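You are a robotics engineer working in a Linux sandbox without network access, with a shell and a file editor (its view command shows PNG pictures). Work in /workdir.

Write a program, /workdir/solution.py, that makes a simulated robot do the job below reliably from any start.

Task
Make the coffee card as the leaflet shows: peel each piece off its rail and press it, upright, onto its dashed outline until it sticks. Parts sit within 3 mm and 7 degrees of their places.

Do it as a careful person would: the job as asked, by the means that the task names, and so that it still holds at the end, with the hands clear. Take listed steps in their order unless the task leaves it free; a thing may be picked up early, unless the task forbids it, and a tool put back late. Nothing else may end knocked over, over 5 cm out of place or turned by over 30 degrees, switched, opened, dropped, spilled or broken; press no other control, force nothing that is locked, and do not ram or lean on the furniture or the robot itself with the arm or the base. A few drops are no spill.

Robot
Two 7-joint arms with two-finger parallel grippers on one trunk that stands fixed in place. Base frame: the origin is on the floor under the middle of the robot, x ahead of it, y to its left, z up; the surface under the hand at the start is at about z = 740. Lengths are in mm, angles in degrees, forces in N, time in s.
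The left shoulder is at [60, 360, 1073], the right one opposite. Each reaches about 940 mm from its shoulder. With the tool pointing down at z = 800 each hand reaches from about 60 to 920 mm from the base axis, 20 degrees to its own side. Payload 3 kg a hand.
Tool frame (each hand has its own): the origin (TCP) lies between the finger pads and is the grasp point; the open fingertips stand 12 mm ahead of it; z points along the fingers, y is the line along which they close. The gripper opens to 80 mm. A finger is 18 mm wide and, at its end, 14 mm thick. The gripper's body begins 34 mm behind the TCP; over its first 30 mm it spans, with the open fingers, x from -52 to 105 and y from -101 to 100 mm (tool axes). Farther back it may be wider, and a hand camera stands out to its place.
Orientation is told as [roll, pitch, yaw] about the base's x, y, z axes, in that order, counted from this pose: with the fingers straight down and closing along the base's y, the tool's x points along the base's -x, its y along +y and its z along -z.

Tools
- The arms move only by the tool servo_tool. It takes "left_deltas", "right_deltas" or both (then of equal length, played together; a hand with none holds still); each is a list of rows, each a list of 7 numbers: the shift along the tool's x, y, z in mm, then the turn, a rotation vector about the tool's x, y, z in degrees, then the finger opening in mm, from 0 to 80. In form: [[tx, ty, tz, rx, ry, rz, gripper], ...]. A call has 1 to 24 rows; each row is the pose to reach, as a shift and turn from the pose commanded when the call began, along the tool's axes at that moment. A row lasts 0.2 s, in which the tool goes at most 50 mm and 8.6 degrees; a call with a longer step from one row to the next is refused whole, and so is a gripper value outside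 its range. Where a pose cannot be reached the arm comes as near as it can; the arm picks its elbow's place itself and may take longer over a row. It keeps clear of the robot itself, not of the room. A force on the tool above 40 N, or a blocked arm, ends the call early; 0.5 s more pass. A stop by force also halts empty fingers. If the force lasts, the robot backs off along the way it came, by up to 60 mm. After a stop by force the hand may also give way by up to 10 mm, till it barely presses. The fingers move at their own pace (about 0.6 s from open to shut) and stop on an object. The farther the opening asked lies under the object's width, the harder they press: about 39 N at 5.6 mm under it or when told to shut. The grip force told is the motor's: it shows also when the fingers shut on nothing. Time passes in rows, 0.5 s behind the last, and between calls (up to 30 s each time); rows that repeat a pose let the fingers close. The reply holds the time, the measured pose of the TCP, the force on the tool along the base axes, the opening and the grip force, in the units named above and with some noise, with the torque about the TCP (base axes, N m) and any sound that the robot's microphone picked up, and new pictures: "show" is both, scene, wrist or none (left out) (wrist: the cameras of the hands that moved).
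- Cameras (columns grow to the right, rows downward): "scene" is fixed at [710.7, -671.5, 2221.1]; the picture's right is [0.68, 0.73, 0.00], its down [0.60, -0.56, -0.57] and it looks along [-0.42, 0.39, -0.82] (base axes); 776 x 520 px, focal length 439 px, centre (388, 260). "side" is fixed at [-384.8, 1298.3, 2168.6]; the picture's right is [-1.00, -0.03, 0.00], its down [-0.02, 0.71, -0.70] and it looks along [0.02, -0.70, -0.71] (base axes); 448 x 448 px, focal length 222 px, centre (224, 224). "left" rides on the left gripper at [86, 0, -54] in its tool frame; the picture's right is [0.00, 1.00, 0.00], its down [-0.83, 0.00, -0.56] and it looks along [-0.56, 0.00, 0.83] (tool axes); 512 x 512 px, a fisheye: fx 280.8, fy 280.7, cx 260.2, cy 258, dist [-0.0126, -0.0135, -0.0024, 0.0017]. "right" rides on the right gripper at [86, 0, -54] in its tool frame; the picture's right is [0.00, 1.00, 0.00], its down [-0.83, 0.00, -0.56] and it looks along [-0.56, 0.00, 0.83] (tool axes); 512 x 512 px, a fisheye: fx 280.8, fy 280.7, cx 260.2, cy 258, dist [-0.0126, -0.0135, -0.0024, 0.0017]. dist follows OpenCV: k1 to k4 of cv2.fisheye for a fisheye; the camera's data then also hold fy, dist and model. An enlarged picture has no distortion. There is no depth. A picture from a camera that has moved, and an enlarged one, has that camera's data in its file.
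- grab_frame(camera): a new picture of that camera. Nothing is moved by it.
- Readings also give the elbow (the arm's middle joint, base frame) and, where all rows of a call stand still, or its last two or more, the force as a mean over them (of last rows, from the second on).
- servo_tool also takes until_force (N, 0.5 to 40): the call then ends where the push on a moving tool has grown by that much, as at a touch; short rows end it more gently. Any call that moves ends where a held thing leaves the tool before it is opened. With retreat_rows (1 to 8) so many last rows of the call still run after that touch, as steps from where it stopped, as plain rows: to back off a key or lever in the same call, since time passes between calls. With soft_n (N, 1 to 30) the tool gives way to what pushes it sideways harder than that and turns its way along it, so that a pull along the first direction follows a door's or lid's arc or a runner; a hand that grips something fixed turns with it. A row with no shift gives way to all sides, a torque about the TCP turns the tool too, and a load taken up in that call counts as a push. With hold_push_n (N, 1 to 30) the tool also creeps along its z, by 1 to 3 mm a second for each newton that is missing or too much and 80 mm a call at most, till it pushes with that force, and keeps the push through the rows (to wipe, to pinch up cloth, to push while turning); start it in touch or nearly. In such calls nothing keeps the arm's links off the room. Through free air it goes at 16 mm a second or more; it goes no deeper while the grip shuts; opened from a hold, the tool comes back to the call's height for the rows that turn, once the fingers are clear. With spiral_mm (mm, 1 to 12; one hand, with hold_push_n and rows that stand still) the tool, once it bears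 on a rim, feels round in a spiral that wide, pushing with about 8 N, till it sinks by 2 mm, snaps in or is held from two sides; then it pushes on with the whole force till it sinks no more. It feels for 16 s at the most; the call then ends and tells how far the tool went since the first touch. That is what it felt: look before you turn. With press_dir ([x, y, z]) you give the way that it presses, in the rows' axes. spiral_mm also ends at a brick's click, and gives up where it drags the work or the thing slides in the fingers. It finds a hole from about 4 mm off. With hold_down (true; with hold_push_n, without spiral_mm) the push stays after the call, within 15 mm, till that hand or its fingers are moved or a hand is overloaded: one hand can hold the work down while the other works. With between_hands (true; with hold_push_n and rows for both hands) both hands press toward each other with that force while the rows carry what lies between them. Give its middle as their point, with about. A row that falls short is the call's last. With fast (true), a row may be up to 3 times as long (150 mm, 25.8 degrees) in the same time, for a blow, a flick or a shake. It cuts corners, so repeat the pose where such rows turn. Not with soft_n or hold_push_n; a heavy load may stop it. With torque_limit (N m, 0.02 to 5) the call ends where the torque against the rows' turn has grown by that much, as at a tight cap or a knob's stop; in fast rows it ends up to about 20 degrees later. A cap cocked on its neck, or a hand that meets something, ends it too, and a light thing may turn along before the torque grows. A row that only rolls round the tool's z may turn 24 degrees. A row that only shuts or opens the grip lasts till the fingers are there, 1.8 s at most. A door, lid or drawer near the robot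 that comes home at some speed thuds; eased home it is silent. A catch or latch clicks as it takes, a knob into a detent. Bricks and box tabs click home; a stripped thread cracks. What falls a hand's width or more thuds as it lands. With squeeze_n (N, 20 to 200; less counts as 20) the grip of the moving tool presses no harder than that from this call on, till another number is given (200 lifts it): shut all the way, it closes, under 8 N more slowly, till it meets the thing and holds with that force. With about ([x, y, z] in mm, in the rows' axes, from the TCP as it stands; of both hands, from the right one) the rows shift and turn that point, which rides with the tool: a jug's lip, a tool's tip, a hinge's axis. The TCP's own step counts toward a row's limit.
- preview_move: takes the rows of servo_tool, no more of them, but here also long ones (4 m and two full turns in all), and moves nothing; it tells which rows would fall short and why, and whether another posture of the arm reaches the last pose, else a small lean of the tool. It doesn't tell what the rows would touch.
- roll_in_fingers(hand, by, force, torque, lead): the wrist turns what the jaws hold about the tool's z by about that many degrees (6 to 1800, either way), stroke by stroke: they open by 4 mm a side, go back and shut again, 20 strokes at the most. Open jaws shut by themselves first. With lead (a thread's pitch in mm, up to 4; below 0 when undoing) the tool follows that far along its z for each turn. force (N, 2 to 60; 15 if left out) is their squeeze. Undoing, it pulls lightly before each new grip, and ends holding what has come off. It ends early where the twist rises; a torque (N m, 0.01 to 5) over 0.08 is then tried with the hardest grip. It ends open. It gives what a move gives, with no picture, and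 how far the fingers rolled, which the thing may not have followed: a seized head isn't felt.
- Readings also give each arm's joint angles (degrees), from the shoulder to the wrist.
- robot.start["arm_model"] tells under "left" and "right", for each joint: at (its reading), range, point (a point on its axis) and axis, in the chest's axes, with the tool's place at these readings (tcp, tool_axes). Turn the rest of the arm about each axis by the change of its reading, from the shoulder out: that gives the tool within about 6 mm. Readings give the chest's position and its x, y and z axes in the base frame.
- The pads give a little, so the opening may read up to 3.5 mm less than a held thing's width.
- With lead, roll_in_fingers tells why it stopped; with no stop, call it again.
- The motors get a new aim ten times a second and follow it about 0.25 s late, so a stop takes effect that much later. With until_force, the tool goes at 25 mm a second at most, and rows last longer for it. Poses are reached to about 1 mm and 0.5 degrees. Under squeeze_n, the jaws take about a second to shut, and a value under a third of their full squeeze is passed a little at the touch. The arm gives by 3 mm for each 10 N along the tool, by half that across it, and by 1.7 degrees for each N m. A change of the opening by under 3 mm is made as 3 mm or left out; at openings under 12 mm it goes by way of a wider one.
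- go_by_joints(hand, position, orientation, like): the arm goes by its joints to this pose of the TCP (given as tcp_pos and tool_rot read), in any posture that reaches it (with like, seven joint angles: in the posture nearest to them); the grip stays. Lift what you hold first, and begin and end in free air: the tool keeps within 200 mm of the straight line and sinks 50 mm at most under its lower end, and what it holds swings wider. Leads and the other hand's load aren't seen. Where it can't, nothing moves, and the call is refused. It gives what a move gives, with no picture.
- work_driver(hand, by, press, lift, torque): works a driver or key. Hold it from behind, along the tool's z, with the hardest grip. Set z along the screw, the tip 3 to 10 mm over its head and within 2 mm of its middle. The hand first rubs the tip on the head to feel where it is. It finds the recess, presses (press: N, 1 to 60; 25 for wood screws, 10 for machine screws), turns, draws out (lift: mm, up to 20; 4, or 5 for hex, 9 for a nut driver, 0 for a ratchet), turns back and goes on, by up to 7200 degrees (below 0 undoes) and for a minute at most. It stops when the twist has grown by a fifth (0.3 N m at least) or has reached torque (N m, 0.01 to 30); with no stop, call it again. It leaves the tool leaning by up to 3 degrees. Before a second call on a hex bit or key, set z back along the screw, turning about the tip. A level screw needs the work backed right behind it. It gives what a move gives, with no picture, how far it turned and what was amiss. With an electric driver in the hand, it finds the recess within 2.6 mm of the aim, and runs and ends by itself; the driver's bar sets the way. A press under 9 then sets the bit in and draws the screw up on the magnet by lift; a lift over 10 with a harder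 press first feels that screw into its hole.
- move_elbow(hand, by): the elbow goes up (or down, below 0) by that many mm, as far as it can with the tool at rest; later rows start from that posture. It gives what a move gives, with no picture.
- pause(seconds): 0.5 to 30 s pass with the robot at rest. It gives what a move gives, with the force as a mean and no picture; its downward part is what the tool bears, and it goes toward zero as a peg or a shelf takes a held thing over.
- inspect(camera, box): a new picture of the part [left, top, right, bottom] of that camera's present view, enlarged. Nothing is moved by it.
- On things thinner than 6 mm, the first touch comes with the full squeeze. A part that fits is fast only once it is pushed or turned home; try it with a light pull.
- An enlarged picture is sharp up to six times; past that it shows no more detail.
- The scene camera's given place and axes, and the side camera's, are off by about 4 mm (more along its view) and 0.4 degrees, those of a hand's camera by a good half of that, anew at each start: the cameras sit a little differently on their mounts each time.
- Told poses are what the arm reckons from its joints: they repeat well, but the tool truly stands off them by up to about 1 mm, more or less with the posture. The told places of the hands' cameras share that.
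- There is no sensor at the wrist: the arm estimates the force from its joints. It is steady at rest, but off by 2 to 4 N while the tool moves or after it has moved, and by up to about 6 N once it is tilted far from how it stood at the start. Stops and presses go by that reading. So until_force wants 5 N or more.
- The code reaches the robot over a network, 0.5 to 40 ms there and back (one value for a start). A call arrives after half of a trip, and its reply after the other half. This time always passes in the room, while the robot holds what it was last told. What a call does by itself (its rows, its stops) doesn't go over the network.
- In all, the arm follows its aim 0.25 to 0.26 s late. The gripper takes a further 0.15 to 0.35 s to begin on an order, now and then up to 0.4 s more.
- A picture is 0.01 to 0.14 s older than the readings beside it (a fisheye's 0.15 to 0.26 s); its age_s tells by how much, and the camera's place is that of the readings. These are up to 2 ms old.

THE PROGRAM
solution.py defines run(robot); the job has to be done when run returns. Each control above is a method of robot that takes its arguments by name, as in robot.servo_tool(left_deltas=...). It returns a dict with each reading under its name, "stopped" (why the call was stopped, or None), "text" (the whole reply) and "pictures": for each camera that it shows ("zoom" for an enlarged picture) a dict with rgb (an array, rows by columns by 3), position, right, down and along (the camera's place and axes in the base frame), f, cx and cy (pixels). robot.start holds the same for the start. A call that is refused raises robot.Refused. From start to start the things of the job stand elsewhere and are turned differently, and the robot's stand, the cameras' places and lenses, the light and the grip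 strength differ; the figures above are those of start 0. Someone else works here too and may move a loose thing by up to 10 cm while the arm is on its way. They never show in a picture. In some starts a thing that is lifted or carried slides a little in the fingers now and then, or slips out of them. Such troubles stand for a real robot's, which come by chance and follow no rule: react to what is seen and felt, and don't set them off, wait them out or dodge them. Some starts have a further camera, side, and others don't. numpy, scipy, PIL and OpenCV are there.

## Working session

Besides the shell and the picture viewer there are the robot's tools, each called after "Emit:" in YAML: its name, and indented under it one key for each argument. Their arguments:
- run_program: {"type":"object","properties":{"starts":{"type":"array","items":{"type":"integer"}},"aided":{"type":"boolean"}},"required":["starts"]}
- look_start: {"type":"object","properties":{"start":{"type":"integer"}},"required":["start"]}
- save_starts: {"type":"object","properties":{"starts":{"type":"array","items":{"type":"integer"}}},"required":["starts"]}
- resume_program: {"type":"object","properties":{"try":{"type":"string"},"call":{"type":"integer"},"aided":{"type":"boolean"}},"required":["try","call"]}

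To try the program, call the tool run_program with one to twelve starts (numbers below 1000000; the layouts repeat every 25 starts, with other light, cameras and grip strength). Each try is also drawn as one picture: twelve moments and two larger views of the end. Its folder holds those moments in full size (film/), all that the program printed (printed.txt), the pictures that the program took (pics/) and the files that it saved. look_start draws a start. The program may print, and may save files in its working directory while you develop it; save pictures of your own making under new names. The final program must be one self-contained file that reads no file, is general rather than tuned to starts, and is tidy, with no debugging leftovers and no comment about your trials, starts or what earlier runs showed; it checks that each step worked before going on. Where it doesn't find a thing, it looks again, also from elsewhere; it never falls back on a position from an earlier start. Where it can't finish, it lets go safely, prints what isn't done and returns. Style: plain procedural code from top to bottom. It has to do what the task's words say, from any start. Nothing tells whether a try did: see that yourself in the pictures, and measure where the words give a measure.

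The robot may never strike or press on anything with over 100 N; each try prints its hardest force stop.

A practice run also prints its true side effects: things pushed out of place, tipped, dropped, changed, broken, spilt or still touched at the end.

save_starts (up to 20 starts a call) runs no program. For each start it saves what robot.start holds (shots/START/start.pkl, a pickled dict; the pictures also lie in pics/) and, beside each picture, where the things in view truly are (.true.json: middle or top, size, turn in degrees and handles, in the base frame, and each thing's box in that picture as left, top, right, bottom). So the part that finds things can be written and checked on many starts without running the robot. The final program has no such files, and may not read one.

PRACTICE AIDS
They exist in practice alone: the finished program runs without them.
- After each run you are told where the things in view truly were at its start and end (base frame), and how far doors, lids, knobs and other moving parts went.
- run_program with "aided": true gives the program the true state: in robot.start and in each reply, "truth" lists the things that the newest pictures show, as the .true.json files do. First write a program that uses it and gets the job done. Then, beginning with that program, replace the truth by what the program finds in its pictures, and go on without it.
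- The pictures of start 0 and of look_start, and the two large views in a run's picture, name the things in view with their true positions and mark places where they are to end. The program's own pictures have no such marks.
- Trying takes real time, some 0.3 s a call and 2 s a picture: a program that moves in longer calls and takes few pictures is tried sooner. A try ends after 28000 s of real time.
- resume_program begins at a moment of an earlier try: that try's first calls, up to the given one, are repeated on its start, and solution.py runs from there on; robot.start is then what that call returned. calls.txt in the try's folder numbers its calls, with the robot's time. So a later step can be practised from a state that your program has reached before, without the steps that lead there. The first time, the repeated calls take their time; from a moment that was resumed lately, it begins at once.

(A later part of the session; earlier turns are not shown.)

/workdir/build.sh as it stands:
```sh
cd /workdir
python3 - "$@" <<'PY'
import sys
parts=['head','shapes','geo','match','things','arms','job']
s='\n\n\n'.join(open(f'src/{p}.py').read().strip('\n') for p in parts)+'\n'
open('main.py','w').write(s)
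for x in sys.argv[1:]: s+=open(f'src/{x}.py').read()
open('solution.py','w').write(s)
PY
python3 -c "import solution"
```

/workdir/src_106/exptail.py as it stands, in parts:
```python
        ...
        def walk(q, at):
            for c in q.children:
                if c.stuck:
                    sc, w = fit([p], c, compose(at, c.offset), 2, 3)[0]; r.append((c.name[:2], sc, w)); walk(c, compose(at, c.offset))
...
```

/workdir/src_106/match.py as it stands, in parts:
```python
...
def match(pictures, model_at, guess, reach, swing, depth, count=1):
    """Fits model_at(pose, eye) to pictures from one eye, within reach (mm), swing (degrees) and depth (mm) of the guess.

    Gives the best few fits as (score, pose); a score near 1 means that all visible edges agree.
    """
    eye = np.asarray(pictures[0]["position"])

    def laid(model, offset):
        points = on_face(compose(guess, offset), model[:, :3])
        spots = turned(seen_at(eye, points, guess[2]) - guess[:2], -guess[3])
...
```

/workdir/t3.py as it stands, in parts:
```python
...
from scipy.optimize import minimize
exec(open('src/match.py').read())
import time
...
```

```bash
cd /workdir && sed -n 690,1025p solution.py
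```

```text
    One astray on the card comes first, then a grip with room for the fingers; grips that have failed give way.
    Where no hand reaches both rail and outline with ease, the piece goes only halfway, for the other hand to take.
    """
    place, ways = pose_on_card(job, piece), []
    for index, pose in enumerate(job.loose.get(piece.name, ())):
        for grip, halfway in product(grips_on(piece), {False, by_the_rails(job, pose)}):
            rank = not over_card(job, pose), hemmed_in(job, piece, pose, grip)
            misses = [other.hand for other in failed[1:] if other and other.name == grip.name]
            goal = compose(job.card_pose, HALFWAY) if halfway else place
            for cost, hand, lean in ways_to_reach(job, [compose(pose, grip.grasp), compose(goal, grip.grasp)]):
                cost += grip.cost + 8 * halfway + np.linalg.norm((pose - place)[:2]) / 10
                ways.append(((*rank, len(misses), misses.count(hand), cost),
                             SimpleNamespace(**vars(grip), index=index, hand=hand, lean=lean, halfway=halfway)))
    return min(ways, key=lambda way: way[0])[1] if ways else None


def holding(job, grip):
    gap, force = job.reading[grip.hand + "_finger_gap"], job.reading[grip.hand + "_grip_force"]
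    return abs(gap - grip.width + 0.5) < 2.5 and force > 5


def hover(job, pose, grip):
    """Brings the open fingers over a piece, ready to take it."""
    job.opening[grip.hand] = grip.width + 6
    return travel(job, grip.hand, at_height(compose(pose, grip.grasp), job.mat + RAIL_HEIGHT + HOVER), grip.lean)


def pick_up(job, piece, pose, grip):
    """Pinches the piece by its edges and peels it off. Gives its pose relative to the hand, or None."""
    hand, lean, thickness = grip.hand, grip.lean, piece.kind.thickness
    picture = take_picture(job, hand, corners(pose, piece.kind.half + 15))
    pose = find_lying(picture, piece, at_height(pose, job.mat + 5 + thickness))
    if pose is None:
        return None
    level = not piece.slope.any()
    on_rail = level and pose[2] - thickness - job.mat > RAIL_HEIGHT / 2 and by_the_rails(job, pose)
    if level:
        pose = brought_to(picture, pose, job.mat + (RAIL_HEIGHT if on_rail else 3) + thickness)

    # A leaning piece is taken downhill, clear of what it leans on. For one that lies half on a stuck piece the hand
    # rolls, so that the upper fingertip doesn't drag that one.
    uphill = turned(piece.slope, -grip.grasp[3])[0]
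    grasp = compose(grip.grasp, np.array([np.clip(-uphill / 3, -7, 7), 0, 0, 0]))
    floors = finger_floors(job, compose(pose, grasp), grip.width)
    job.roll[hand] = np.degrees(1.5 * (floors[0] - floors[1]) / (grip.width + 14))

    # The fingertips feel for what the piece lies on; where they straddle its rail, they find the mat.
    move(job, hand, raised(compose(pose, grasp), 10), step=12.0, rest=0)
    move_to_height(job, hand, pose[2] + 2 + sag(lean), step=5.0, rest=0, until_force=8)
    if not touch_down(job, hand, job.mat - 6):
        return None
    touch = hand_pose(job, hand)[2]
    if on_rail and touch - sag(lean) > job.mat + RAIL_HEIGHT / 2:
        bottom = touch - sag(lean, RAIL_WIDTH)
    else:
        bottom = touch - sag(lean) + RAIL_HEIGHT * on_rail
    if on_rail and lean < 5 and abs(bottom - RAIL_HEIGHT - job.mat) < 1.8:
        job.mat = job.mat_felt[hand] = bottom - RAIL_HEIGHT
    if level:
        pose = brought_to(picture, pose, bottom + thickness)

    move(job, hand, at_height(compose(pose, grasp), max(bottom - 0.5, touch + 0.2)), step=4.0, rest=0)
    set_fingers(job, hand, grip.width + 2)
    set_fingers(job, hand, grip.width - 2)
    while 1.5 < job.reading[hand + "_grip_force"] < GRIP_FORCE and job.opening[hand] > grip.width - 7:
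        set_fingers(job, hand, job.opening[hand] - 3)
    held = relative(hand_pose(job, hand), pose)
    if not holding(job, grip):
        return None
    move_to_height(job, hand, bottom + 4, step=1.5, rest=0)
    move_to_height(job, hand, job.mat + RAIL_HEIGHT + HOVER, step=8.0, rest=0)
    return held if holding(job, grip) else None


def picture_of_outline(job, hand, piece, pose):
    """A picture of the piece at that pose and of the parent around its outline."""
    limit = piece.parent.kind.half + 8
    around = (piece.slot[:2] + np.array(rectangle(*piece.kind.half + 45))).clip(-limit, limit)
    return take_picture(job, hand, np.vstack([on_face(pose_on_card(job, piece.parent), around),
                                              corners(pose, piece.kind.half + 6)]))


def find_parent(job, picture, piece, leave_out=None):
    """Finds what the piece goes on, and with it where the card lies now. False if it isn't seen."""
    guess = pose_on_card(job, piece.parent)
    parent = track(picture, piece.parent, guess, 3, GOOD_FIT, leave_out)
    if parent is not None:
        job.card_pose = compose(parent, relative(guess, job.card_pose))
    return parent is not None


def find_held(job, picture, piece, hand, held):
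    """The piece's pose relative to the hand, as it may have slid. Marks what the piece hides in the picture."""
    tips = hand_pose(job, hand)
    pose = track(picture, piece, compose(tips, held), 12, FAIR_FIT)
    held = held if pose is None else relative(tips, pose)
    picture["blind"].append((raised(compose(tips, held), -1.5), -piece.kind.half - 3, piece.kind.half + 3))
    return held


def release_pose(job, piece, held, hand):
    """Where the hand has the piece right over its outline, with neither it nor the fingertips quite touching."""
    pose = compose(pose_on_card(job, piece), inverse(held))
    floor = finger_floors(job, pose, job.reading[hand + "_finger_gap"] + 1).max()
    droop = -tipped(piece.kind.outline, piece.slope)[:, 2].min()
    return at_height(pose, max(pose[2] + droop, floor + sag(job.lean[hand])) + 0.6)


def line_up(job, piece, held, grip):
    """Carries the piece low to its outline and looks at both; for a card that has moved it looks from higher up.

    Gives the piece's pose relative to the hand, or None if it slipped out or was put back for want of the outline.
    """
    hand, origin = grip.hand, hand_pose(job, grip.hand)
    for height in (HOVER, HOVER + 15, 5 * HOVER, HOVER):
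        above = raised(release_pose(job, piece, held, hand), height)
        if piece.parent is job.card:
            # A panel hides much of the card; from just past the card's middle, its near end and both sides show.
            above[:2] += job.card_pose[:2] - pose_on_card(job, piece)[:2] + turned([20, 0], above[3])
        travel(job, hand, above, grip.lean, step=25.0)
        if not holding(job, grip):
            return None
        if height < 2 * HOVER:
            picture = picture_of_outline(job, hand, piece, compose(hand_pose(job, hand), held))
            held = find_held(job, picture, piece, hand, held)
            if find_parent(job, picture, piece):
                return held
        else:
            picture = take_picture(job, hand)
            find_held(job, picture, piece, hand, held)
            score, card = fit([picture], job.card, pose_on_card(job, job.card), 120, 15, count=5)[0]
            job.card_pose = card if score > GOOD_FIT else job.card_pose
    travel(job, hand, origin, grip.lean, step=25.0)
    touch_down(job, hand, job.mat + RAIL_HEIGHT / 2)
    return None


def lay_down(job, piece, held, grip):
    """Lowers the piece, makes sure that it hasn't slid in the fingers, and sets it on its outline."""
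    hand = grip.hand
    move(job, hand, raised(release_pose(job, piece, held, hand), 14), step=8.0, rest=0)
    for _ in range(3):
        move(job, hand, raised(release_pose(job, piece, held, hand), 3.5), step=4.0, rest=2)
        if not holding(job, grip):
            return False
        picture = take_picture(job, hand, corners(compose(hand_pose(job, hand), held), piece.kind.half + 12))
        now = find_held(job, picture, piece, hand, held)
        if close_to(now, held, 1.2, 3):
            break
        held = now
    move(job, hand, release_pose(job, piece, held, hand), step=1.2, rest=0, until_force=5.5)
    return True


def lay_halfway(job, piece, held, grip):
    """Sets the piece on the mat where both hands reach it. False if it slipped out on the way."""
    above = compose(compose(job.card_pose, HALFWAY), inverse(held))
    travel(job, grip.hand, at_height(above, job.mat + RAIL_HEIGHT + HOVER), grip.lean, step=25.0)
    if not holding(job, grip):
        return False
    touch_down(job, grip.hand, job.mat + sag(grip.lean) + 0.5)
    job.loose[piece.name].append(compose(hand_pose(job, grip.hand), held))
    return True


def transfer(job, piece, pose, grip):
    """Takes the piece from where it lies to its goal. The fingers end open and clear, whatever happens."""
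    held = pick_up(job, piece, pose, grip)
    job.roll[grip.hand] = 0.0
    if held is not None and not grip.halfway:
        held = line_up(job, piece, held, grip)
    laid = held is not None and (lay_halfway if grip.halfway else lay_down)(job, piece, held, grip)
    set_fingers(job, grip.hand, grip.width + 6)
    move_to_height(job, grip.hand, job.mat + RAIL_HEIGHT + HOVER, step=8.0, rest=2)
    piece.slope = np.zeros(2)
    return laid


def slide(job, piece, pose, grip):
    """Drags a panel that lies hemmed in on the card to its outline, with the spread fingertips pressed on its face."""
    hand, lengthwise = grip.hand, np.array([0, 0, 0, 90])
    spot, goal = compose(pose, lengthwise), compose(pose_on_card(job, piece), lengthwise)
    job.opening[hand] = 80.0
    move(job, hand, raised(spot, HOVER))
    move(job, hand, raised(spot, 6), step=12.0, rest=2)
    touched = touch_down(job, hand, pose[2] - 6)
    if touched:
        height = hand_pose(job, hand)[2] - SLIDE_DEPTH
        move_to_height(job, hand, height)
        # The arm yields to the drag, so it is aimed farther by what it still falls short.
        for _ in range(4):
            move(job, hand, at_height(tips_of(*job.aim[hand]) + goal - hand_pose(job, hand), height), step=0.8, rest=2)
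        move(job, hand, raised(hand_pose(job, hand), 6), step=2.0, rest=0)
    hover(job, pose, grip)
    return touched


def check_place(job, piece, hand):
    """Measures how the piece lies on its parent, from a second place if need be. False if either isn't seen."""
    piece.offset = None
    for _ in range(2):
        picture = picture_of_outline(job, hand, piece, pose_on_card(job, piece))
        if find_parent(job, picture, piece, leave_out=piece):
            for pose in find([picture], piece, pose_on_card(job, piece), 10, 15):
                piece.offset = relative(pose_on_card(job, piece.parent), pose)
                return True
        job.opening[hand] = 80.0
        move(job, hand, compose(hand_pose(job, hand), np.array([0, 0, 15, 0])), step=10.0, rest=3)
    return False


def well_placed(piece, attempt):
    """Whether it lies well within its tolerance, a long piece the straighter; later attempts are allowed more of it."""
    angle = min(100 / piece.kind.half[0], 4) + attempt / 4
    return close_to(piece.offset, piece.slot, min(1.9 + attempt / 5, 2.7), min(angle, 6))


def dab(job, hand, spot):
    """Dabs a spot ever deeper until it bears the fingertips. True if it does so at the height expected.

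    The glue takes under a light touch, while a hard or sudden one may shear it.
    """
    move(job, hand, raised(spot, 10), step=20.0, rest=0)
    move(job, hand, raised(spot, DAB_LIFT), step=4.0, rest=3)
    idle = job.reading[hand + "_ft_force"][2]

    # A yielding arm slides outward under load; aiming a little inward keeps the fingertips on the spot.
    inward = job.shoulder[hand][:2] - spot[:2]
    inward *= 0.29 / np.linalg.norm(inward)
    for depth in np.arange(-0.4, 6, 0.4):
        row = np.r_[job.aim[hand][1].T @ [*max(depth, 0) * inward, -DAB_LIFT - depth], 0, 0, 0]
        play(job, hand, [row] * 4)
        force, rise = job.reading[hand + "_ft_force"][2] - idle, hand_pose(job, hand)[2] - spot[2]
        play(job, hand, [-row] * 2)
        if force > PRESS_FORCE and depth + rise > PRESS_DEPTH:
            break
    move_to_height(job, hand, spot[2] + 10, step=5.0, rest=0)
    return force > PRESS_FORCE and abs(rise) < 1.8


def press(job, piece, hand, yaw, spots):
    """Presses a piece on at these spots with the low edge of the shut fingertips. True if each of them was felt."""
    pose, felt = pose_on_card(job, piece), []
    set_fingers(job, hand, 0.0)
    for spot in spots:
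        tips = compose(pose, np.r_[turned([TIP_WIDTH / 2, 0], yaw) + spot, 0, yaw])
        ways = [way for way in ways_to_reach(job, [tips]) if way[1] == hand and way[2] >= 5]
        job.lean[hand] = min(ways, default=[15])[-1]
        felt.append(dab(job, hand, raised(tips, sag(job.lean[hand]))))
    job.opening[hand] = min(2 * piece.kind.half.max() + 10, 80.0)
    move(job, hand, compose(pose, np.array([0, 0, HOVER, yaw])), step=20.0, rest=3)
    return all(felt)


def add_piece(job, piece):
    """Gets one piece onto its outline and sticks it on; where a step fails, looks over the board and tries anew."""
    spots = [(-45, 0), (45, 0), (0, 0)] if piece.parent is job.card else [(0, 0)]
    lies_off, failed = False, []
    for attempt in range(ATTEMPTS):
        grip, seen = choose(job, piece, failed), False
        if grip:
            pose = job.loose[piece.name].pop(grip.index)
            there = not lies_off and len(failed) % 2 == 1 and close_to(pose, pose_on_card(job, piece), 8, 10)
            bring = slide if lies_off and piece.parent is job.card and hemmed_in(job, piece, pose, grip) else transfer
            brought = hover(job, pose, grip) and (there or bring(job, piece, pose, grip))
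            if brought and grip.halfway:
                continue
            seen = brought and check_place(job, piece, grip.hand)
        lies_off = seen and not well_placed(piece, attempt)
        if lies_off:
            job.loose[piece.name].append(pose_on_card(job, piece))
        elif seen and press(job, piece, grip.hand, grip.grasp[3], spots) and check_place(job, piece, grip.hand):
            piece.stuck = True
            return True
        else:
            survey(job, grip.hand if grip else "left", aside=60.0 * (len(failed) % 3))
            failed.append(grip)
        piece.offset = None
    return False


def firm_up(job, piece):
    """Looks at a piece and presses it once more, as work on the others can loosen it. True if it was felt."""
    (spot, yaw), offset = BARE_SPOTS.get(piece.name, ((0, 0), 90)), piece.offset
    above = compose(pose_on_card(job, piece), np.array([0, 0, HOVER, yaw]))
    _, hand, lean = min(ways_to_reach(job, [above]), default=(0, "left", 15))
    job.opening[hand] = 80.0
    if travel(job, hand, above, lean) and check_place(job, piece, hand):
        return press(job, piece, hand, yaw, [spot])
    piece.offset = offset
    return False


def make_card(job):
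    """Sticks on the pieces in the leaflet's order, as far as it gets, and then goes over them all once more."""
    if not (survey(job, "left") or survey(job, "right")):
        print("The card wasn't found.")
        return
    for piece in job.pieces:
        if not add_piece(job, piece):
            return
    for piece in job.pieces:
        if not (firm_up(job, piece) or survey(job, "left") and firm_up(job, piece)):
            print(f"Not done: the {piece.name} didn't get its last press.")


def run(robot):
    start = robot.start
    card = new_piece("card")
    pieces = []
    for name, onto, u, v in LEAFLET:
        pieces.append(new_piece(name, next(piece for piece in [card, *pieces] if piece.name == onto), (u, v)))
    shoulder = {hand: np.array(start["chest position"])
                + np.array(start["arm_model"][hand]["point"][0]) @ np.array(start["chest axes"]) for hand in SIDES}
    between_hands = (np.array(start["left_tcp_pos"]) + start["right_tcp_pos"]) / 2
    job = SimpleNamespace(robot=robot, reading=start, shoulder=shoulder, card=card, pieces=pieces, card_pose=None,
                          loose={}, mat=TABLE_TOP + BOARD_HEIGHT, board=between_hands + [150, 0, 0], parked=set(),
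                          opening=dict.fromkeys(SIDES, 80.0), lean=dict.fromkeys(SIDES, 0.0),
                          roll=dict.fromkeys(SIDES, 0.0), mount={}, mount_error={})
    job.aim = {hand: tool(job, hand) for hand in SIDES}
    job.mat_felt = dict.fromkeys(SIDES, job.mat)
    try:
        for hand in SIDES:
            if not calibrate(job, hand):
                park(job, hand)
                calibrate(job, hand)
        make_card(job)
    except robot.Refused as refusal:
        print("The robot refused a move:", refusal)
    for hand in SIDES:
        park(job, hand)
    for piece in pieces:
        if not piece.stuck:
            print(f"Not done: the {piece.name} isn't stuck on the {piece.parent.name}.")
        elif not close_to(piece.offset, piece.slot, 3, 7):
            print(f"Not done: the {piece.name} sticks off its outline.")
```

```bash
cd /workdir && ls runs | tail -8 && ls runs/106_start23 && ls runs/106_start23/pics | head -20 && cat src/devtail.py && cat t44.py && nproc
```

```text
104_start7
105_start7
106_start1
106_start11
106_start23
106_start34
106_start4
106_start7
calls.txt
film.png
log.txt
p001.pkl
p002.pkl
p003.pkl
p004.pkl
p005.pkl
p006.pkl
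p007.pkl
p008.pkl
p009.pkl
p010.pkl
p011.pkl
p012.pkl
p013.pkl
p014.pkl
p015.pkl
p016.pkl
p017.pkl
p018.pkl
p019.pkl
p020.pkl
p021.pkl
p022.pkl
p023.pkl
p024.pkl
p025.pkl
p026.pkl
p027.pkl
p028.pkl
p029.pkl
p030.pkl
p031.pkl
p032.pkl
p033.pkl
p034.pkl
p035.pkl
p036.pkl
p037.pkl
p038.pkl
p039.pkl
p040.pkl
p041.pkl
p042.pkl
p043.pkl
p044.pkl
p045.pkl
p046.pkl
p047.pkl
p048.pkl
p049.pkl
p050.pkl
p051.pkl
p052.pkl
p053.pkl
p054.pkl
p055.pkl
p056.pkl
p057.pkl
p058.pkl
p059.pkl
p060.pkl
p061.pkl
p062.pkl
p063.pkl
p064.pkl
p065.pkl
p066.pkl
p067.pkl
p068.pkl
p069.pkl
p070.pkl
p071.pkl
p072.pkl
p073.pkl
p074.pkl
p075.pkl
p076.pkl
p077.pkl
p078.pkl
p079.pkl
p080.pkl
p081.pkl
p082.pkl
p083.pkl
p084.pkl
p085.pkl
p086.pkl
p087.pkl
p088.pkl
p089.pkl
p090.pkl
p091.pkl
p092.pkl
p093.pkl
p094.pkl
p095.pkl
p096.pkl
p097.pkl
p098.pkl
p099.pkl
p100.pkl
p101.pkl
p102.pkl
p103.pkl
p104.pkl
p105.pkl
p106.pkl
p107.pkl
p108.pkl
p109.pkl
p110.pkl
p111.pkl
p112.pkl
p113.pkl
p114.pkl
p115.pkl
p116.pkl
p117.pkl
p118.pkl
p119.pkl
p120.pkl
p121.pkl
p122.pkl
p123.pkl
p124.pkl
p125.pkl
p126.pkl
p127.pkl
p128.pkl
p129.pkl
p130.pkl
p131.pkl
p132.pkl
p133.pkl
p134.pkl
p135.pkl
p136.pkl
p137.pkl
p138.pkl
p139.pkl
p140.pkl
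p141.pkl
p142.pkl
p143.pkl
p144.pkl
p145.pkl
p146.pkl
p147.pkl
p148.pkl
p149.pkl
p150.pkl
p151.pkl
p152.pkl
p153.pkl
p154.pkl
p155.pkl
p156.pkl
p157.pkl
p158.pkl
p159.pkl
p160.pkl
p161.pkl
p162.pkl
p163.pkl
p164.pkl
p165.pkl
p166.pkl
p167.pkl
p168.pkl
p169.pkl
p170.pkl
p171.pkl
printed.txt
solution.py
sum.txt


# ======================= development only
import time as _time
_log = []
_J = [None]
def L(*a):
    t = _J[0].reading.get('clock', 0) if _J[0] else 0
    _log.append('%6.1f ' % t + ' '.join(str(np.round(x, 2).tolist()) if isinstance(x, (np.ndarray, float, np.floating)) else str(x) for x in a))
    open('log.txt', 'a').write(_log[-1] + '\n')
_npic = [0]; _goal = [None]
_match = match
_last = [None]
def match(pictures, model_at, guess, reach, swing, depth, count=1):
    t = _time.process_time(); r = _match(pictures, model_at, guess, reach, swing, depth, count)
    _last[0] = ([round(float(f[0]), 2) for f in r], r[0][1], 'dz', r[0][1][2] - guess[2], 'guess', guess, 't %.1f' % (_time.process_time() - t))
    return r
_fit = fit
def fit(pictures, piece, *a, **k):
    r = _fit(pictures, piece, *a, **k)
    L('    fit', piece.name, 'pic', _npic[0], *_last[0])
    return r
_ll = looks_like
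def looks_like(pictures, piece, pose):
    r = _ll(pictures, piece, pose)
    if not r and len(pictures) == 1: L('    colour rejected', piece.name)
    return r
_fh = find_held
def find_held(job, picture, piece, hand, held):
    r = _fh(job, picture, piece, hand, held)
    L('    held', piece.name, 'pic', _npic[0], 'shift', r - held, 'now', r)
    if not close_to(r, held, 2.5, 5): _ev('SLID(%.1f,%.1f,%.0f)' % tuple(relative(held, r)[[0, 1, 3]]))
    if r is held: _ev('HELD?')
    return r
_take = take_picture
def take_picture(job, hand, points=None):
    p = _take(job, hand, points); _npic[0] += 1
    import pickle
    pickle.dump({k: v for k, v in p.items() if k != 'rgb'}, open('p%03d.pkl' % _npic[0], 'wb'))
    return p
_play = play
def play(job, hand, rows, **o):
    _J[0] = job
    ok = _play(job, hand, rows, **o); r = job.reading
    L('        ', hand[0], len(rows), np.round(hand_pose(job, hand), 1), 'err', np.round(hand_pose(job, hand) - _goal[0], 1) if _goal[0] is not None else '', 'F', r[hand + '_ft_force'], 'gap', r[hand + '_finger_gap'], r[hand + '_grip_force'], (r['stopped'] or '').replace('the force on the tool changed by as much as was asked', 'TOUCH').split('; the commanded')[0][:160], ('SOUND ' + str(r['sound'])) if r.get('sound') else '')
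    return ok
_move = move
def move(job, hand, pose, step=40.0, rest=1, **o):
    _goal[0] = pose; return _move(job, hand, pose, step, rest, **o)
_sum = []
def _wrap(name, show):
    f = globals()[name]
    def g(*a, **k):
        _J[0] = a[0]; L(' ', name, '...'); r = f(*a, **k); L(' ', name, '=>', *show(a, r)); return r
    globals()[name] = g
def _ev(s):
    _sum.append(s); open('sum.txt', 'w').write(' '.join(_sum) + '\n'); return s
_wrap('calibrate', lambda a, r: (r, _last[0][0], a[0].mount_error[a[1]]))
_wrap('survey', lambda a, r: (r, _ev('S' if r else 'S!'), a[0].board, {k: len(v) for k, v in a[0].loose.items()}))
_wrap('choose', lambda a, r: (_ev('\n' + a[1].name + ' ' + (('%s/%d/%d%s' % (r.hand[0], r.grasp[3], r.lean, ' -+'[::1][(0,2,1)[r.name[1]]].strip() + '>' * int(r.halfway))) if r else 'NONE')),))
_wrap('pick_up', lambda a, r: (r, 'mat', a[0].mat, _ev('PICKFAIL') if r is None else ''))
_wrap('line_up', lambda a, r: (r, _ev('LINEFAIL') if r is None else ''))
_wrap('slide', lambda a, r: (r, _ev('SLIDE')))
_wrap('lay_down', lambda a, r: (r, _ev('LAYFAIL') if not r else ''))
_wrap('check_place', lambda a, r: (r, _ev('UNSEEN' if not r else '%.1f,%.1f,%.1f' % tuple((a[1].offset - a[1].slot)[[0, 1, 3]]))))
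_wrap('press', lambda a, r: (r, _ev('P' if r else 'PRESSFAIL')))
_wrap('firm_up', lambda a, r: (r, _ev('F' if r else 'FIRMFAIL')))
_st = {}
_rp = release_pose
def release_pose(job, piece, held, hand):
    r = _rp(job, piece, held, hand); _st['goal'] = r; _st['slot'] = pose_on_card(job, piece); return r
_ld = lay_down
def lay_down(job, piece, held, grip):
    r = _ld(job, piece, held, grip); _st['tips'] = hand_pose(job, grip.hand) if r else None; return r
_fl = find_lying
def find_lying(picture, piece, guess):
    r = _fl(picture, piece, guess)
    if piece.slope.any() or r is None: L('    lying', r, piece.slope, _ev('slope(%.0f,%.0f)%s@%d' % (*piece.slope, '' if r is not None else 'NOFIT', _npic[0])))
    return r
_cp = check_place
def check_place(job, piece, hand):
    r = _cp(job, piece, hand)
    if r and _st.get('tips') is not None:
        g, t = _st['goal'], _st.pop('tips'); s1, s2, p = _st['slot'], compose(pose_on_card(job, piece.parent), piece.slot), pose_on_card(job, piece)
        T = lambda d: np.round(turned(d[:2], -g[3]) * [-1, 1], 2)
        L('  ERR', piece.name.replace(' ', '_'), hand, round(g[3]), job.lean[hand], 'arm', *T(t - g), 'held', *T(p - compose(t, relative(g, s1))), 'parent', *T(s1 - s2), 'total', *T(p - s2), 'turn', wrapped(p[3] - s2[3]), 'dz', t[2] - g[2])
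    return r
_run = run
def run(robot):
    t = _time.time()
    try:
        _run(robot)
        if 'after' in globals(): after(_J[0])
    finally:
        L('END real', _time.time() - t)
        print(' '.join(x.strip() for x in _sum if 'FAIL' in x or 'UNSEEN' in x or 'NONE' in x or x[0] in 'SH'))
from rp import *
import sys
ims=[]
for a in sys.argv[1:]:
    r,n=a.split(':'); ims.append(cv2.resize(cv2.rotate(pic(r,int(n))['rgb'],cv2.ROTATE_180),(340,340),interpolation=cv2.INTER_AREA))
cv2.imwrite('my/a.png',np.hstack(ims)[:,:,::-1])
2ls: cannot access 'runs/106_start23/pics': No such file or directory
```

```bash
cd /workdir && cat > jumps.py <<'E'
import sys,glob,re,numpy as np
for run in sys.argv[1:]:
    tot=0;big=0;out=[]
    for f in sorted(glob.glob(f'runs/{run}_start*/sum.txt')):
        t=open(f).read()
        for m in re.finditer(r'(-?[\d.]+),(-?[\d.]+),(-?[\d.]+) P (-?[\d.]+),(-?[\d.]+),(-?[\d.]+)',t):
            a=np.array(m.groups(),float); d=np.hypot(*(a[:2]-a[3:5])); tot+=1
            if d>0.8: big+=1; out.append((f.split('/')[1],round(d,1)))
    print(run,tot,big,out)
E
python3 jumps.py 088 090 091 092 093 094 095 106; cat runs/106_start23/sum.txt | head -30
```

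```text
088 1 0 []
090 52 1 [('090_start28', np.float64(1.4))]
091 0 0 []
092 0 0 []
093 0 0 []
094 78 0 []
095 104 0 []
106 78 2 [('106_start23', np.float64(2.2)), ('106_start7', np.float64(1.0))]
S 
white panel l/0/0 LINEFAIL S 
white panel l/0/0 -0.2,-0.3,-0.2 P -0.3,-0.3,-0.2 
tan panel l/0/0 -0.5,0.8,0.5 P -2.6,0.3,0.6 
yellow cup r/-180/0 0.4,-0.4,-0.2 P 0.5,-0.3,-0.0 
teal cup r/-180/0 0.6,-0.0,-0.2 P 0.6,-0.0,-0.2 
red cup r/-180/0 0.7,0.2,-0.4 P 0.8,0.3,-0.5 
banner l/0/0 -0.6,-0.3,0.0 P -0.7,-0.4,0.0 
oval l/0/0 -1.4,-0.6,-0.3 P -1.4,-0.6,-0.4 
steam r/90/0> 
steam l/90/0 0.6,-0.4,0.1 P 0.6,-0.4,0.1 
steam r/90/0 -0.1,-0.2,0.0 P -0.1,-0.2,0.0 
steam r/90/0 -0.1,-0.5,-0.4 P -0.0,-0.5,-0.1 
heart r/-180/0 0.2,0.8,0.3 P 0.2,0.9,0.2 
heart r/-180/0 0.2,-0.1,-0.1 P 0.2,-0.1,-0.3 
heart r/-180/0 PICKFAIL S 
heart r/-180/0 0.5,0.4,-1.0 P 0.6,0.4,-1.1 -0.6,-0.8,-0.1 -0.8,0.2,0.5 0.3,-0.4,-0.2 0.7,-0.1,-0.1 1.4,0.1,-0.4 -0.1,-0.2,0.0 -0.9,-0.6,-0.5 0.6,-0.4,-0.2 0.3,-0.1,-0.3 0.3,-0.6,-0.3 0.2,0.9,0.9 0.2,-0.1,0.5 0.5,0.4,-0.3 S -0.9,-1.0,-0.2 -2.0,-0.1,0.5 0.5,-0.4,-0.2 0.9,-0.0,-0.3 1.5,0.3,-0.5 -0.1,-0.3,0.0 -0.8,-0.6,-0.6 0.6,-0.3,-0.3 0.5,-0.2,-0.3 0.3,-0.5,-0.6 0.2,0.9,1.0 0.2,-0.1,0.6 0.5,0.4,-0.4 -1.2,-1.3,-0.3 P F -1.9,-0.1,0.4 P F 0.6,-0.4,-0.2 P F 1.0,-0.0,-0.3 P F 0.5,0.2,-0.5 P F 0.4,-0.2,0.1 P F -1.0,-0.6,-0.8 P F 0.8,-0.3,-0.0 P F 0.3,-0.3,-0.0 P F 0.1,-0.4,-0.3 P F 0.2,0.9,0.9 P F 0.2,-0.1,0.7 P F 0.6,0.4,-0.2 P F -2.3,-1.2,-0.3 -1.9,-0.1,0.4 0.7,-0.3,-0.1 1.1,-0.1,-0.1 1.5,0.2,-0.4 0.2,-0.2,0.0 -0.6,-0.6,-0.6 0.6,-0.4,-0.2 0.2,-0.2,-0.1 0.0,-0.5,-0.6 0.2,0.9,0.9 0.2,-0.1,0.7 0.6,0.4,-0.4 S -2.3,-1.3,-0.2 -1.9,-0.1,0.5 0.7,-0.3,-0.1 1.2,-0.1,-0.2 1.7,0.2,-0.4 -0.1,-0.2,0.1 -0.6,-0.6,-0.5 0.6,-0.3,-0.2 0.3,-0.1,-0.3 0.1,-0.5,-0.6 0.2,0.9,0.9 0.2,-0.1,0.6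 0.6,0.4,-0.4
```

```bash
cd /workdir && grep -n "fit card\|check_place =>" runs/106_start23/log.txt | cut -c1-220 | head -60
```

```text
9:   6.7     fit card pic 8 [0.82, 0.57] [729.59, 10.51, 752.31, -90.19] dz 0.31 guess [729.17, 10.92, 752.0, -90.0] t 1.1
42:  50.7     fit card pic 16 [0.65, 0.46] [729.5, 10.28, 752.3, -90.03] dz 0.3 guess [728.87, 10.03, 752.0, -90.0] t 1.1
43:  50.7     fit card pic 16 [0.65, 0.46] [729.51, 10.27, 752.28, -90.03] dz 0.28 guess [728.87, 10.03, 752.0, -90.0] t 6.9
74:  94.2     fit card pic 18 [0.48, 0.47, 0.47] [728.53, 9.87, 752.0, -90.24] dz 0.0 guess [729.59, 10.27, 752.0, -90.03] t 0.6
75:  94.2     fit card pic 18 [0.47, 0.42, 0.31] [730.29, 9.82, 752.0, -90.03] dz 0.0 guess [729.59, 10.27, 752.0, -90.03] t 0.6
88: 104.9     fit card pic 20 [0.76, 0.7, 0.58] [729.03, 9.64, 752.0, -90.2] dz 0.0 guess [728.53, 9.87, 752.0, -90.24] t 0.4
89: 104.9     fit card pic 20 [0.76, 0.64, 0.61] [729.03, 9.64, 752.0, -90.2] dz 0.0 guess [728.53, 9.87, 752.0, -90.24] t 0.5
91: 104.9   check_place => True -0.2,-0.3,-0.2
143: 160.3     fit card pic 21 [0.77, 0.71, 0.57] [728.59, 9.68, 752.0, -90.19] dz 0.0 guess [729.03, 9.64, 752.0, -90.2] t 0.5
144: 160.3     fit card pic 21 [0.77, 0.63, 0.58] [728.59, 9.68, 752.0, -90.19] dz 0.0 guess [729.03, 9.64, 752.0, -90.2] t 0.5
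146: 160.3   check_place => True -0.3,-0.3,-0.2
167: 180.1     fit card pic 23 [0.83, 0.59, 0.55] [728.62, 10.36, 752.1, -89.98] dz 0.0 guess [728.59, 9.68, 752.1, -90.19] t 0.6
168: 180.1     fit card pic 23 [0.83, 0.57, 0.57] [728.62, 10.36, 752.1, -89.98] dz 0.0 guess [728.59, 9.68, 752.1, -90.19] t 0.7
181: 190.7     fit card pic 25 [0.79, 0.79, 0.6] [728.75, 10.02, 752.1, -90.11] dz 0.0 guess [728.62, 10.36, 752.1, -89.98] t 0.6
182: 190.7     fit card pic 25 [0.79, 0.52, 0.51] [728.75, 10.02, 752.1, -90.11] dz 0.0 guess [728.62, 10.36, 752.1, -89.98] t 0.7
184: 190.7   check_place => True -0.5,0.8,0.5
238: 248.9     fit card pic 26 [0.59, 0.59, 0.59] [728.7, 9.91, 752.1, -90.18] dz 0.0 guess [728.75, 10.02, 752.1, -90.11] t 0.7
239: 248.9     fit card pic 26 [0.59, 0.46, 0.42] [728.69, 9.9, 752.1, -90.19] dz 0.0 guess [728.75, 10.02, 752.1, -90.11] t 0.8
241: 248.9   check_place => True -2.6,0.3,0.6
280: 279.8   check_place => True 0.4,-0.4,-0.2
307: 302.2   check_place => True 0.5,-0.3,-0.0
345: 327.2   check_place => True 0.6,-0.0,-0.2
372: 349.9   check_place => True 0.6,-0.0,-0.2
410: 375.5   check_place => True 0.7,0.2,-0.4
435: 395.9   check_place => True 0.8,0.3,-0.5
474: 426.9   check_place => True -0.6,-0.3,0.0
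499: 447.1   check_place => True -0.7,-0.4,0.0
537: 474.2   check_place => True -1.4,-0.6,-0.3
562: 494.6   check_place => True -1.4,-0.6,-0.4
621: 553.9   check_place => True 0.6,-0.4,0.1
648: 576.0   check_place => True 0.6,-0.4,0.1
687: 604.0   check_place => True -0.1,-0.2,0.0
712: 624.3   check_place => True -0.1,-0.2,0.0
750: 648.6   check_place => True -0.1,-0.5,-0.4
775: 668.6   check_place => True -0.0,-0.5,-0.1
814: 695.8   check_place => True 0.2,0.8,0.3
841: 717.8   check_place => True 0.2,0.9,0.2
879: 742.4   check_place => True 0.2,-0.1,-0.1
904: 761.9   check_place => True 0.2,-0.1,-0.3
924: 782.0     fit card pic 85 [0.75, 0.47] [728.4, 11.93, 753.42, -89.98] dz 2.12 guess [727.89, 11.43, 751.3, -90.0] t 1.4
964: 811.2   check_place => True 0.5,0.4,-1.0
991: 833.1   check_place => True 0.6,0.4,-1.1
995: 841.4     fit card pic 91 [0.62, 0.61, 0.56] [728.67, 10.96, 752.0, -89.97] dz 0.0 guess [728.46, 10.96, 752.0, -89.97] t 0.6
996: 841.4     fit card pic 91 [0.63, 0.55, 0.48] [728.67, 10.96, 752.0, -89.97] dz 0.0 guess [728.46, 10.96, 752.0, -89.97] t 0.7
998: 841.4   check_place => True -0.6,-0.8,-0.1
1001: 845.1     fit card pic 92 [0.68, 0.68, 0.68] [729.47, 11.18, 752.0, -89.92] dz 0.0 guess [728.67, 10.96, 752.0, -89.97] t 0.8
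1002: 845.1     fit card pic 92 [0.68, 0.68, 0.38] [729.47, 11.18, 752.0, -89.92] dz 0.0 guess [728.67, 10.96, 752.0, -89.97] t 1.0
1004: 845.1   check_place => True -0.8,0.2,0.5
1010: 849.3   check_place => True 0.3,-0.4,-0.2
1016: 851.9   check_place => True 0.7,-0.1,-0.1
1022: 854.7   check_place => True 1.4,0.1,-0.4
1028: 857.7   check_place => True -0.1,-0.2,0.0
1034: 860.3   check_place => True -0.9,-0.6,-0.5
1040: 863.1   check_place => True 0.6,-0.4,-0.2
1046: 865.8   check_place => True 0.3,-0.1,-0.3
1052: 868.1   check_place => True 0.3,-0.6,-0.3
1058: 871.2   check_place => True 0.2,0.9,0.9
1064: 873.4   check_place => True 0.2,-0.1,0.5
1070: 875.2   check_place => True 0.5,0.4,-0.3
1082: 897.9     fit card pic 111 [0.85, 0.85] [729.51, 45.82, 753.43, -90.17] dz 1.93 guess [728.38, 46.52, 751.5, -90.0] t 1.6
```

```bash
cd /workdir && python3 - <<'E'
p='src/match.py'; s=open(p).read()
s=s.replace('''"""Fits model_at(pose, eye) to pictures from one eye, within reach (mm), swing (degrees) and depth (mm) of the guess.''','''"""Fits model_at(pose, eye) to pictures from one eye, within reach and depth (mm) and swing (degrees) of the guess.''')
open(p,'w').write(s)
E
sh build.sh && awk 'length>120{print FNR": "length}' solution.py; python3 -m pyflakes solution.py 2>&1 | head; python3 - <<'E'
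import ast,re
s=open('/workdir/solution.py').read()
t=ast.parse(s)
names=[n.name for n in t.body if isinstance(n,ast.FunctionDef)]
for n in t.body:
    if isinstance(n,ast.Assign):
        for x in ast.walk(n.targets[0]):
            if isinstance(x,ast.Name): names.append(x.id)
print([n for n in names if len(re.findall(r'\b'+n+r'\b',s))<2])
E
grep -c "development only" solution.py; md5sum solution.py
```

```text
python3.13: No module named pyflakes
[]
0
de71536b9038cae2fd21b089a244d45a  solution.py
```

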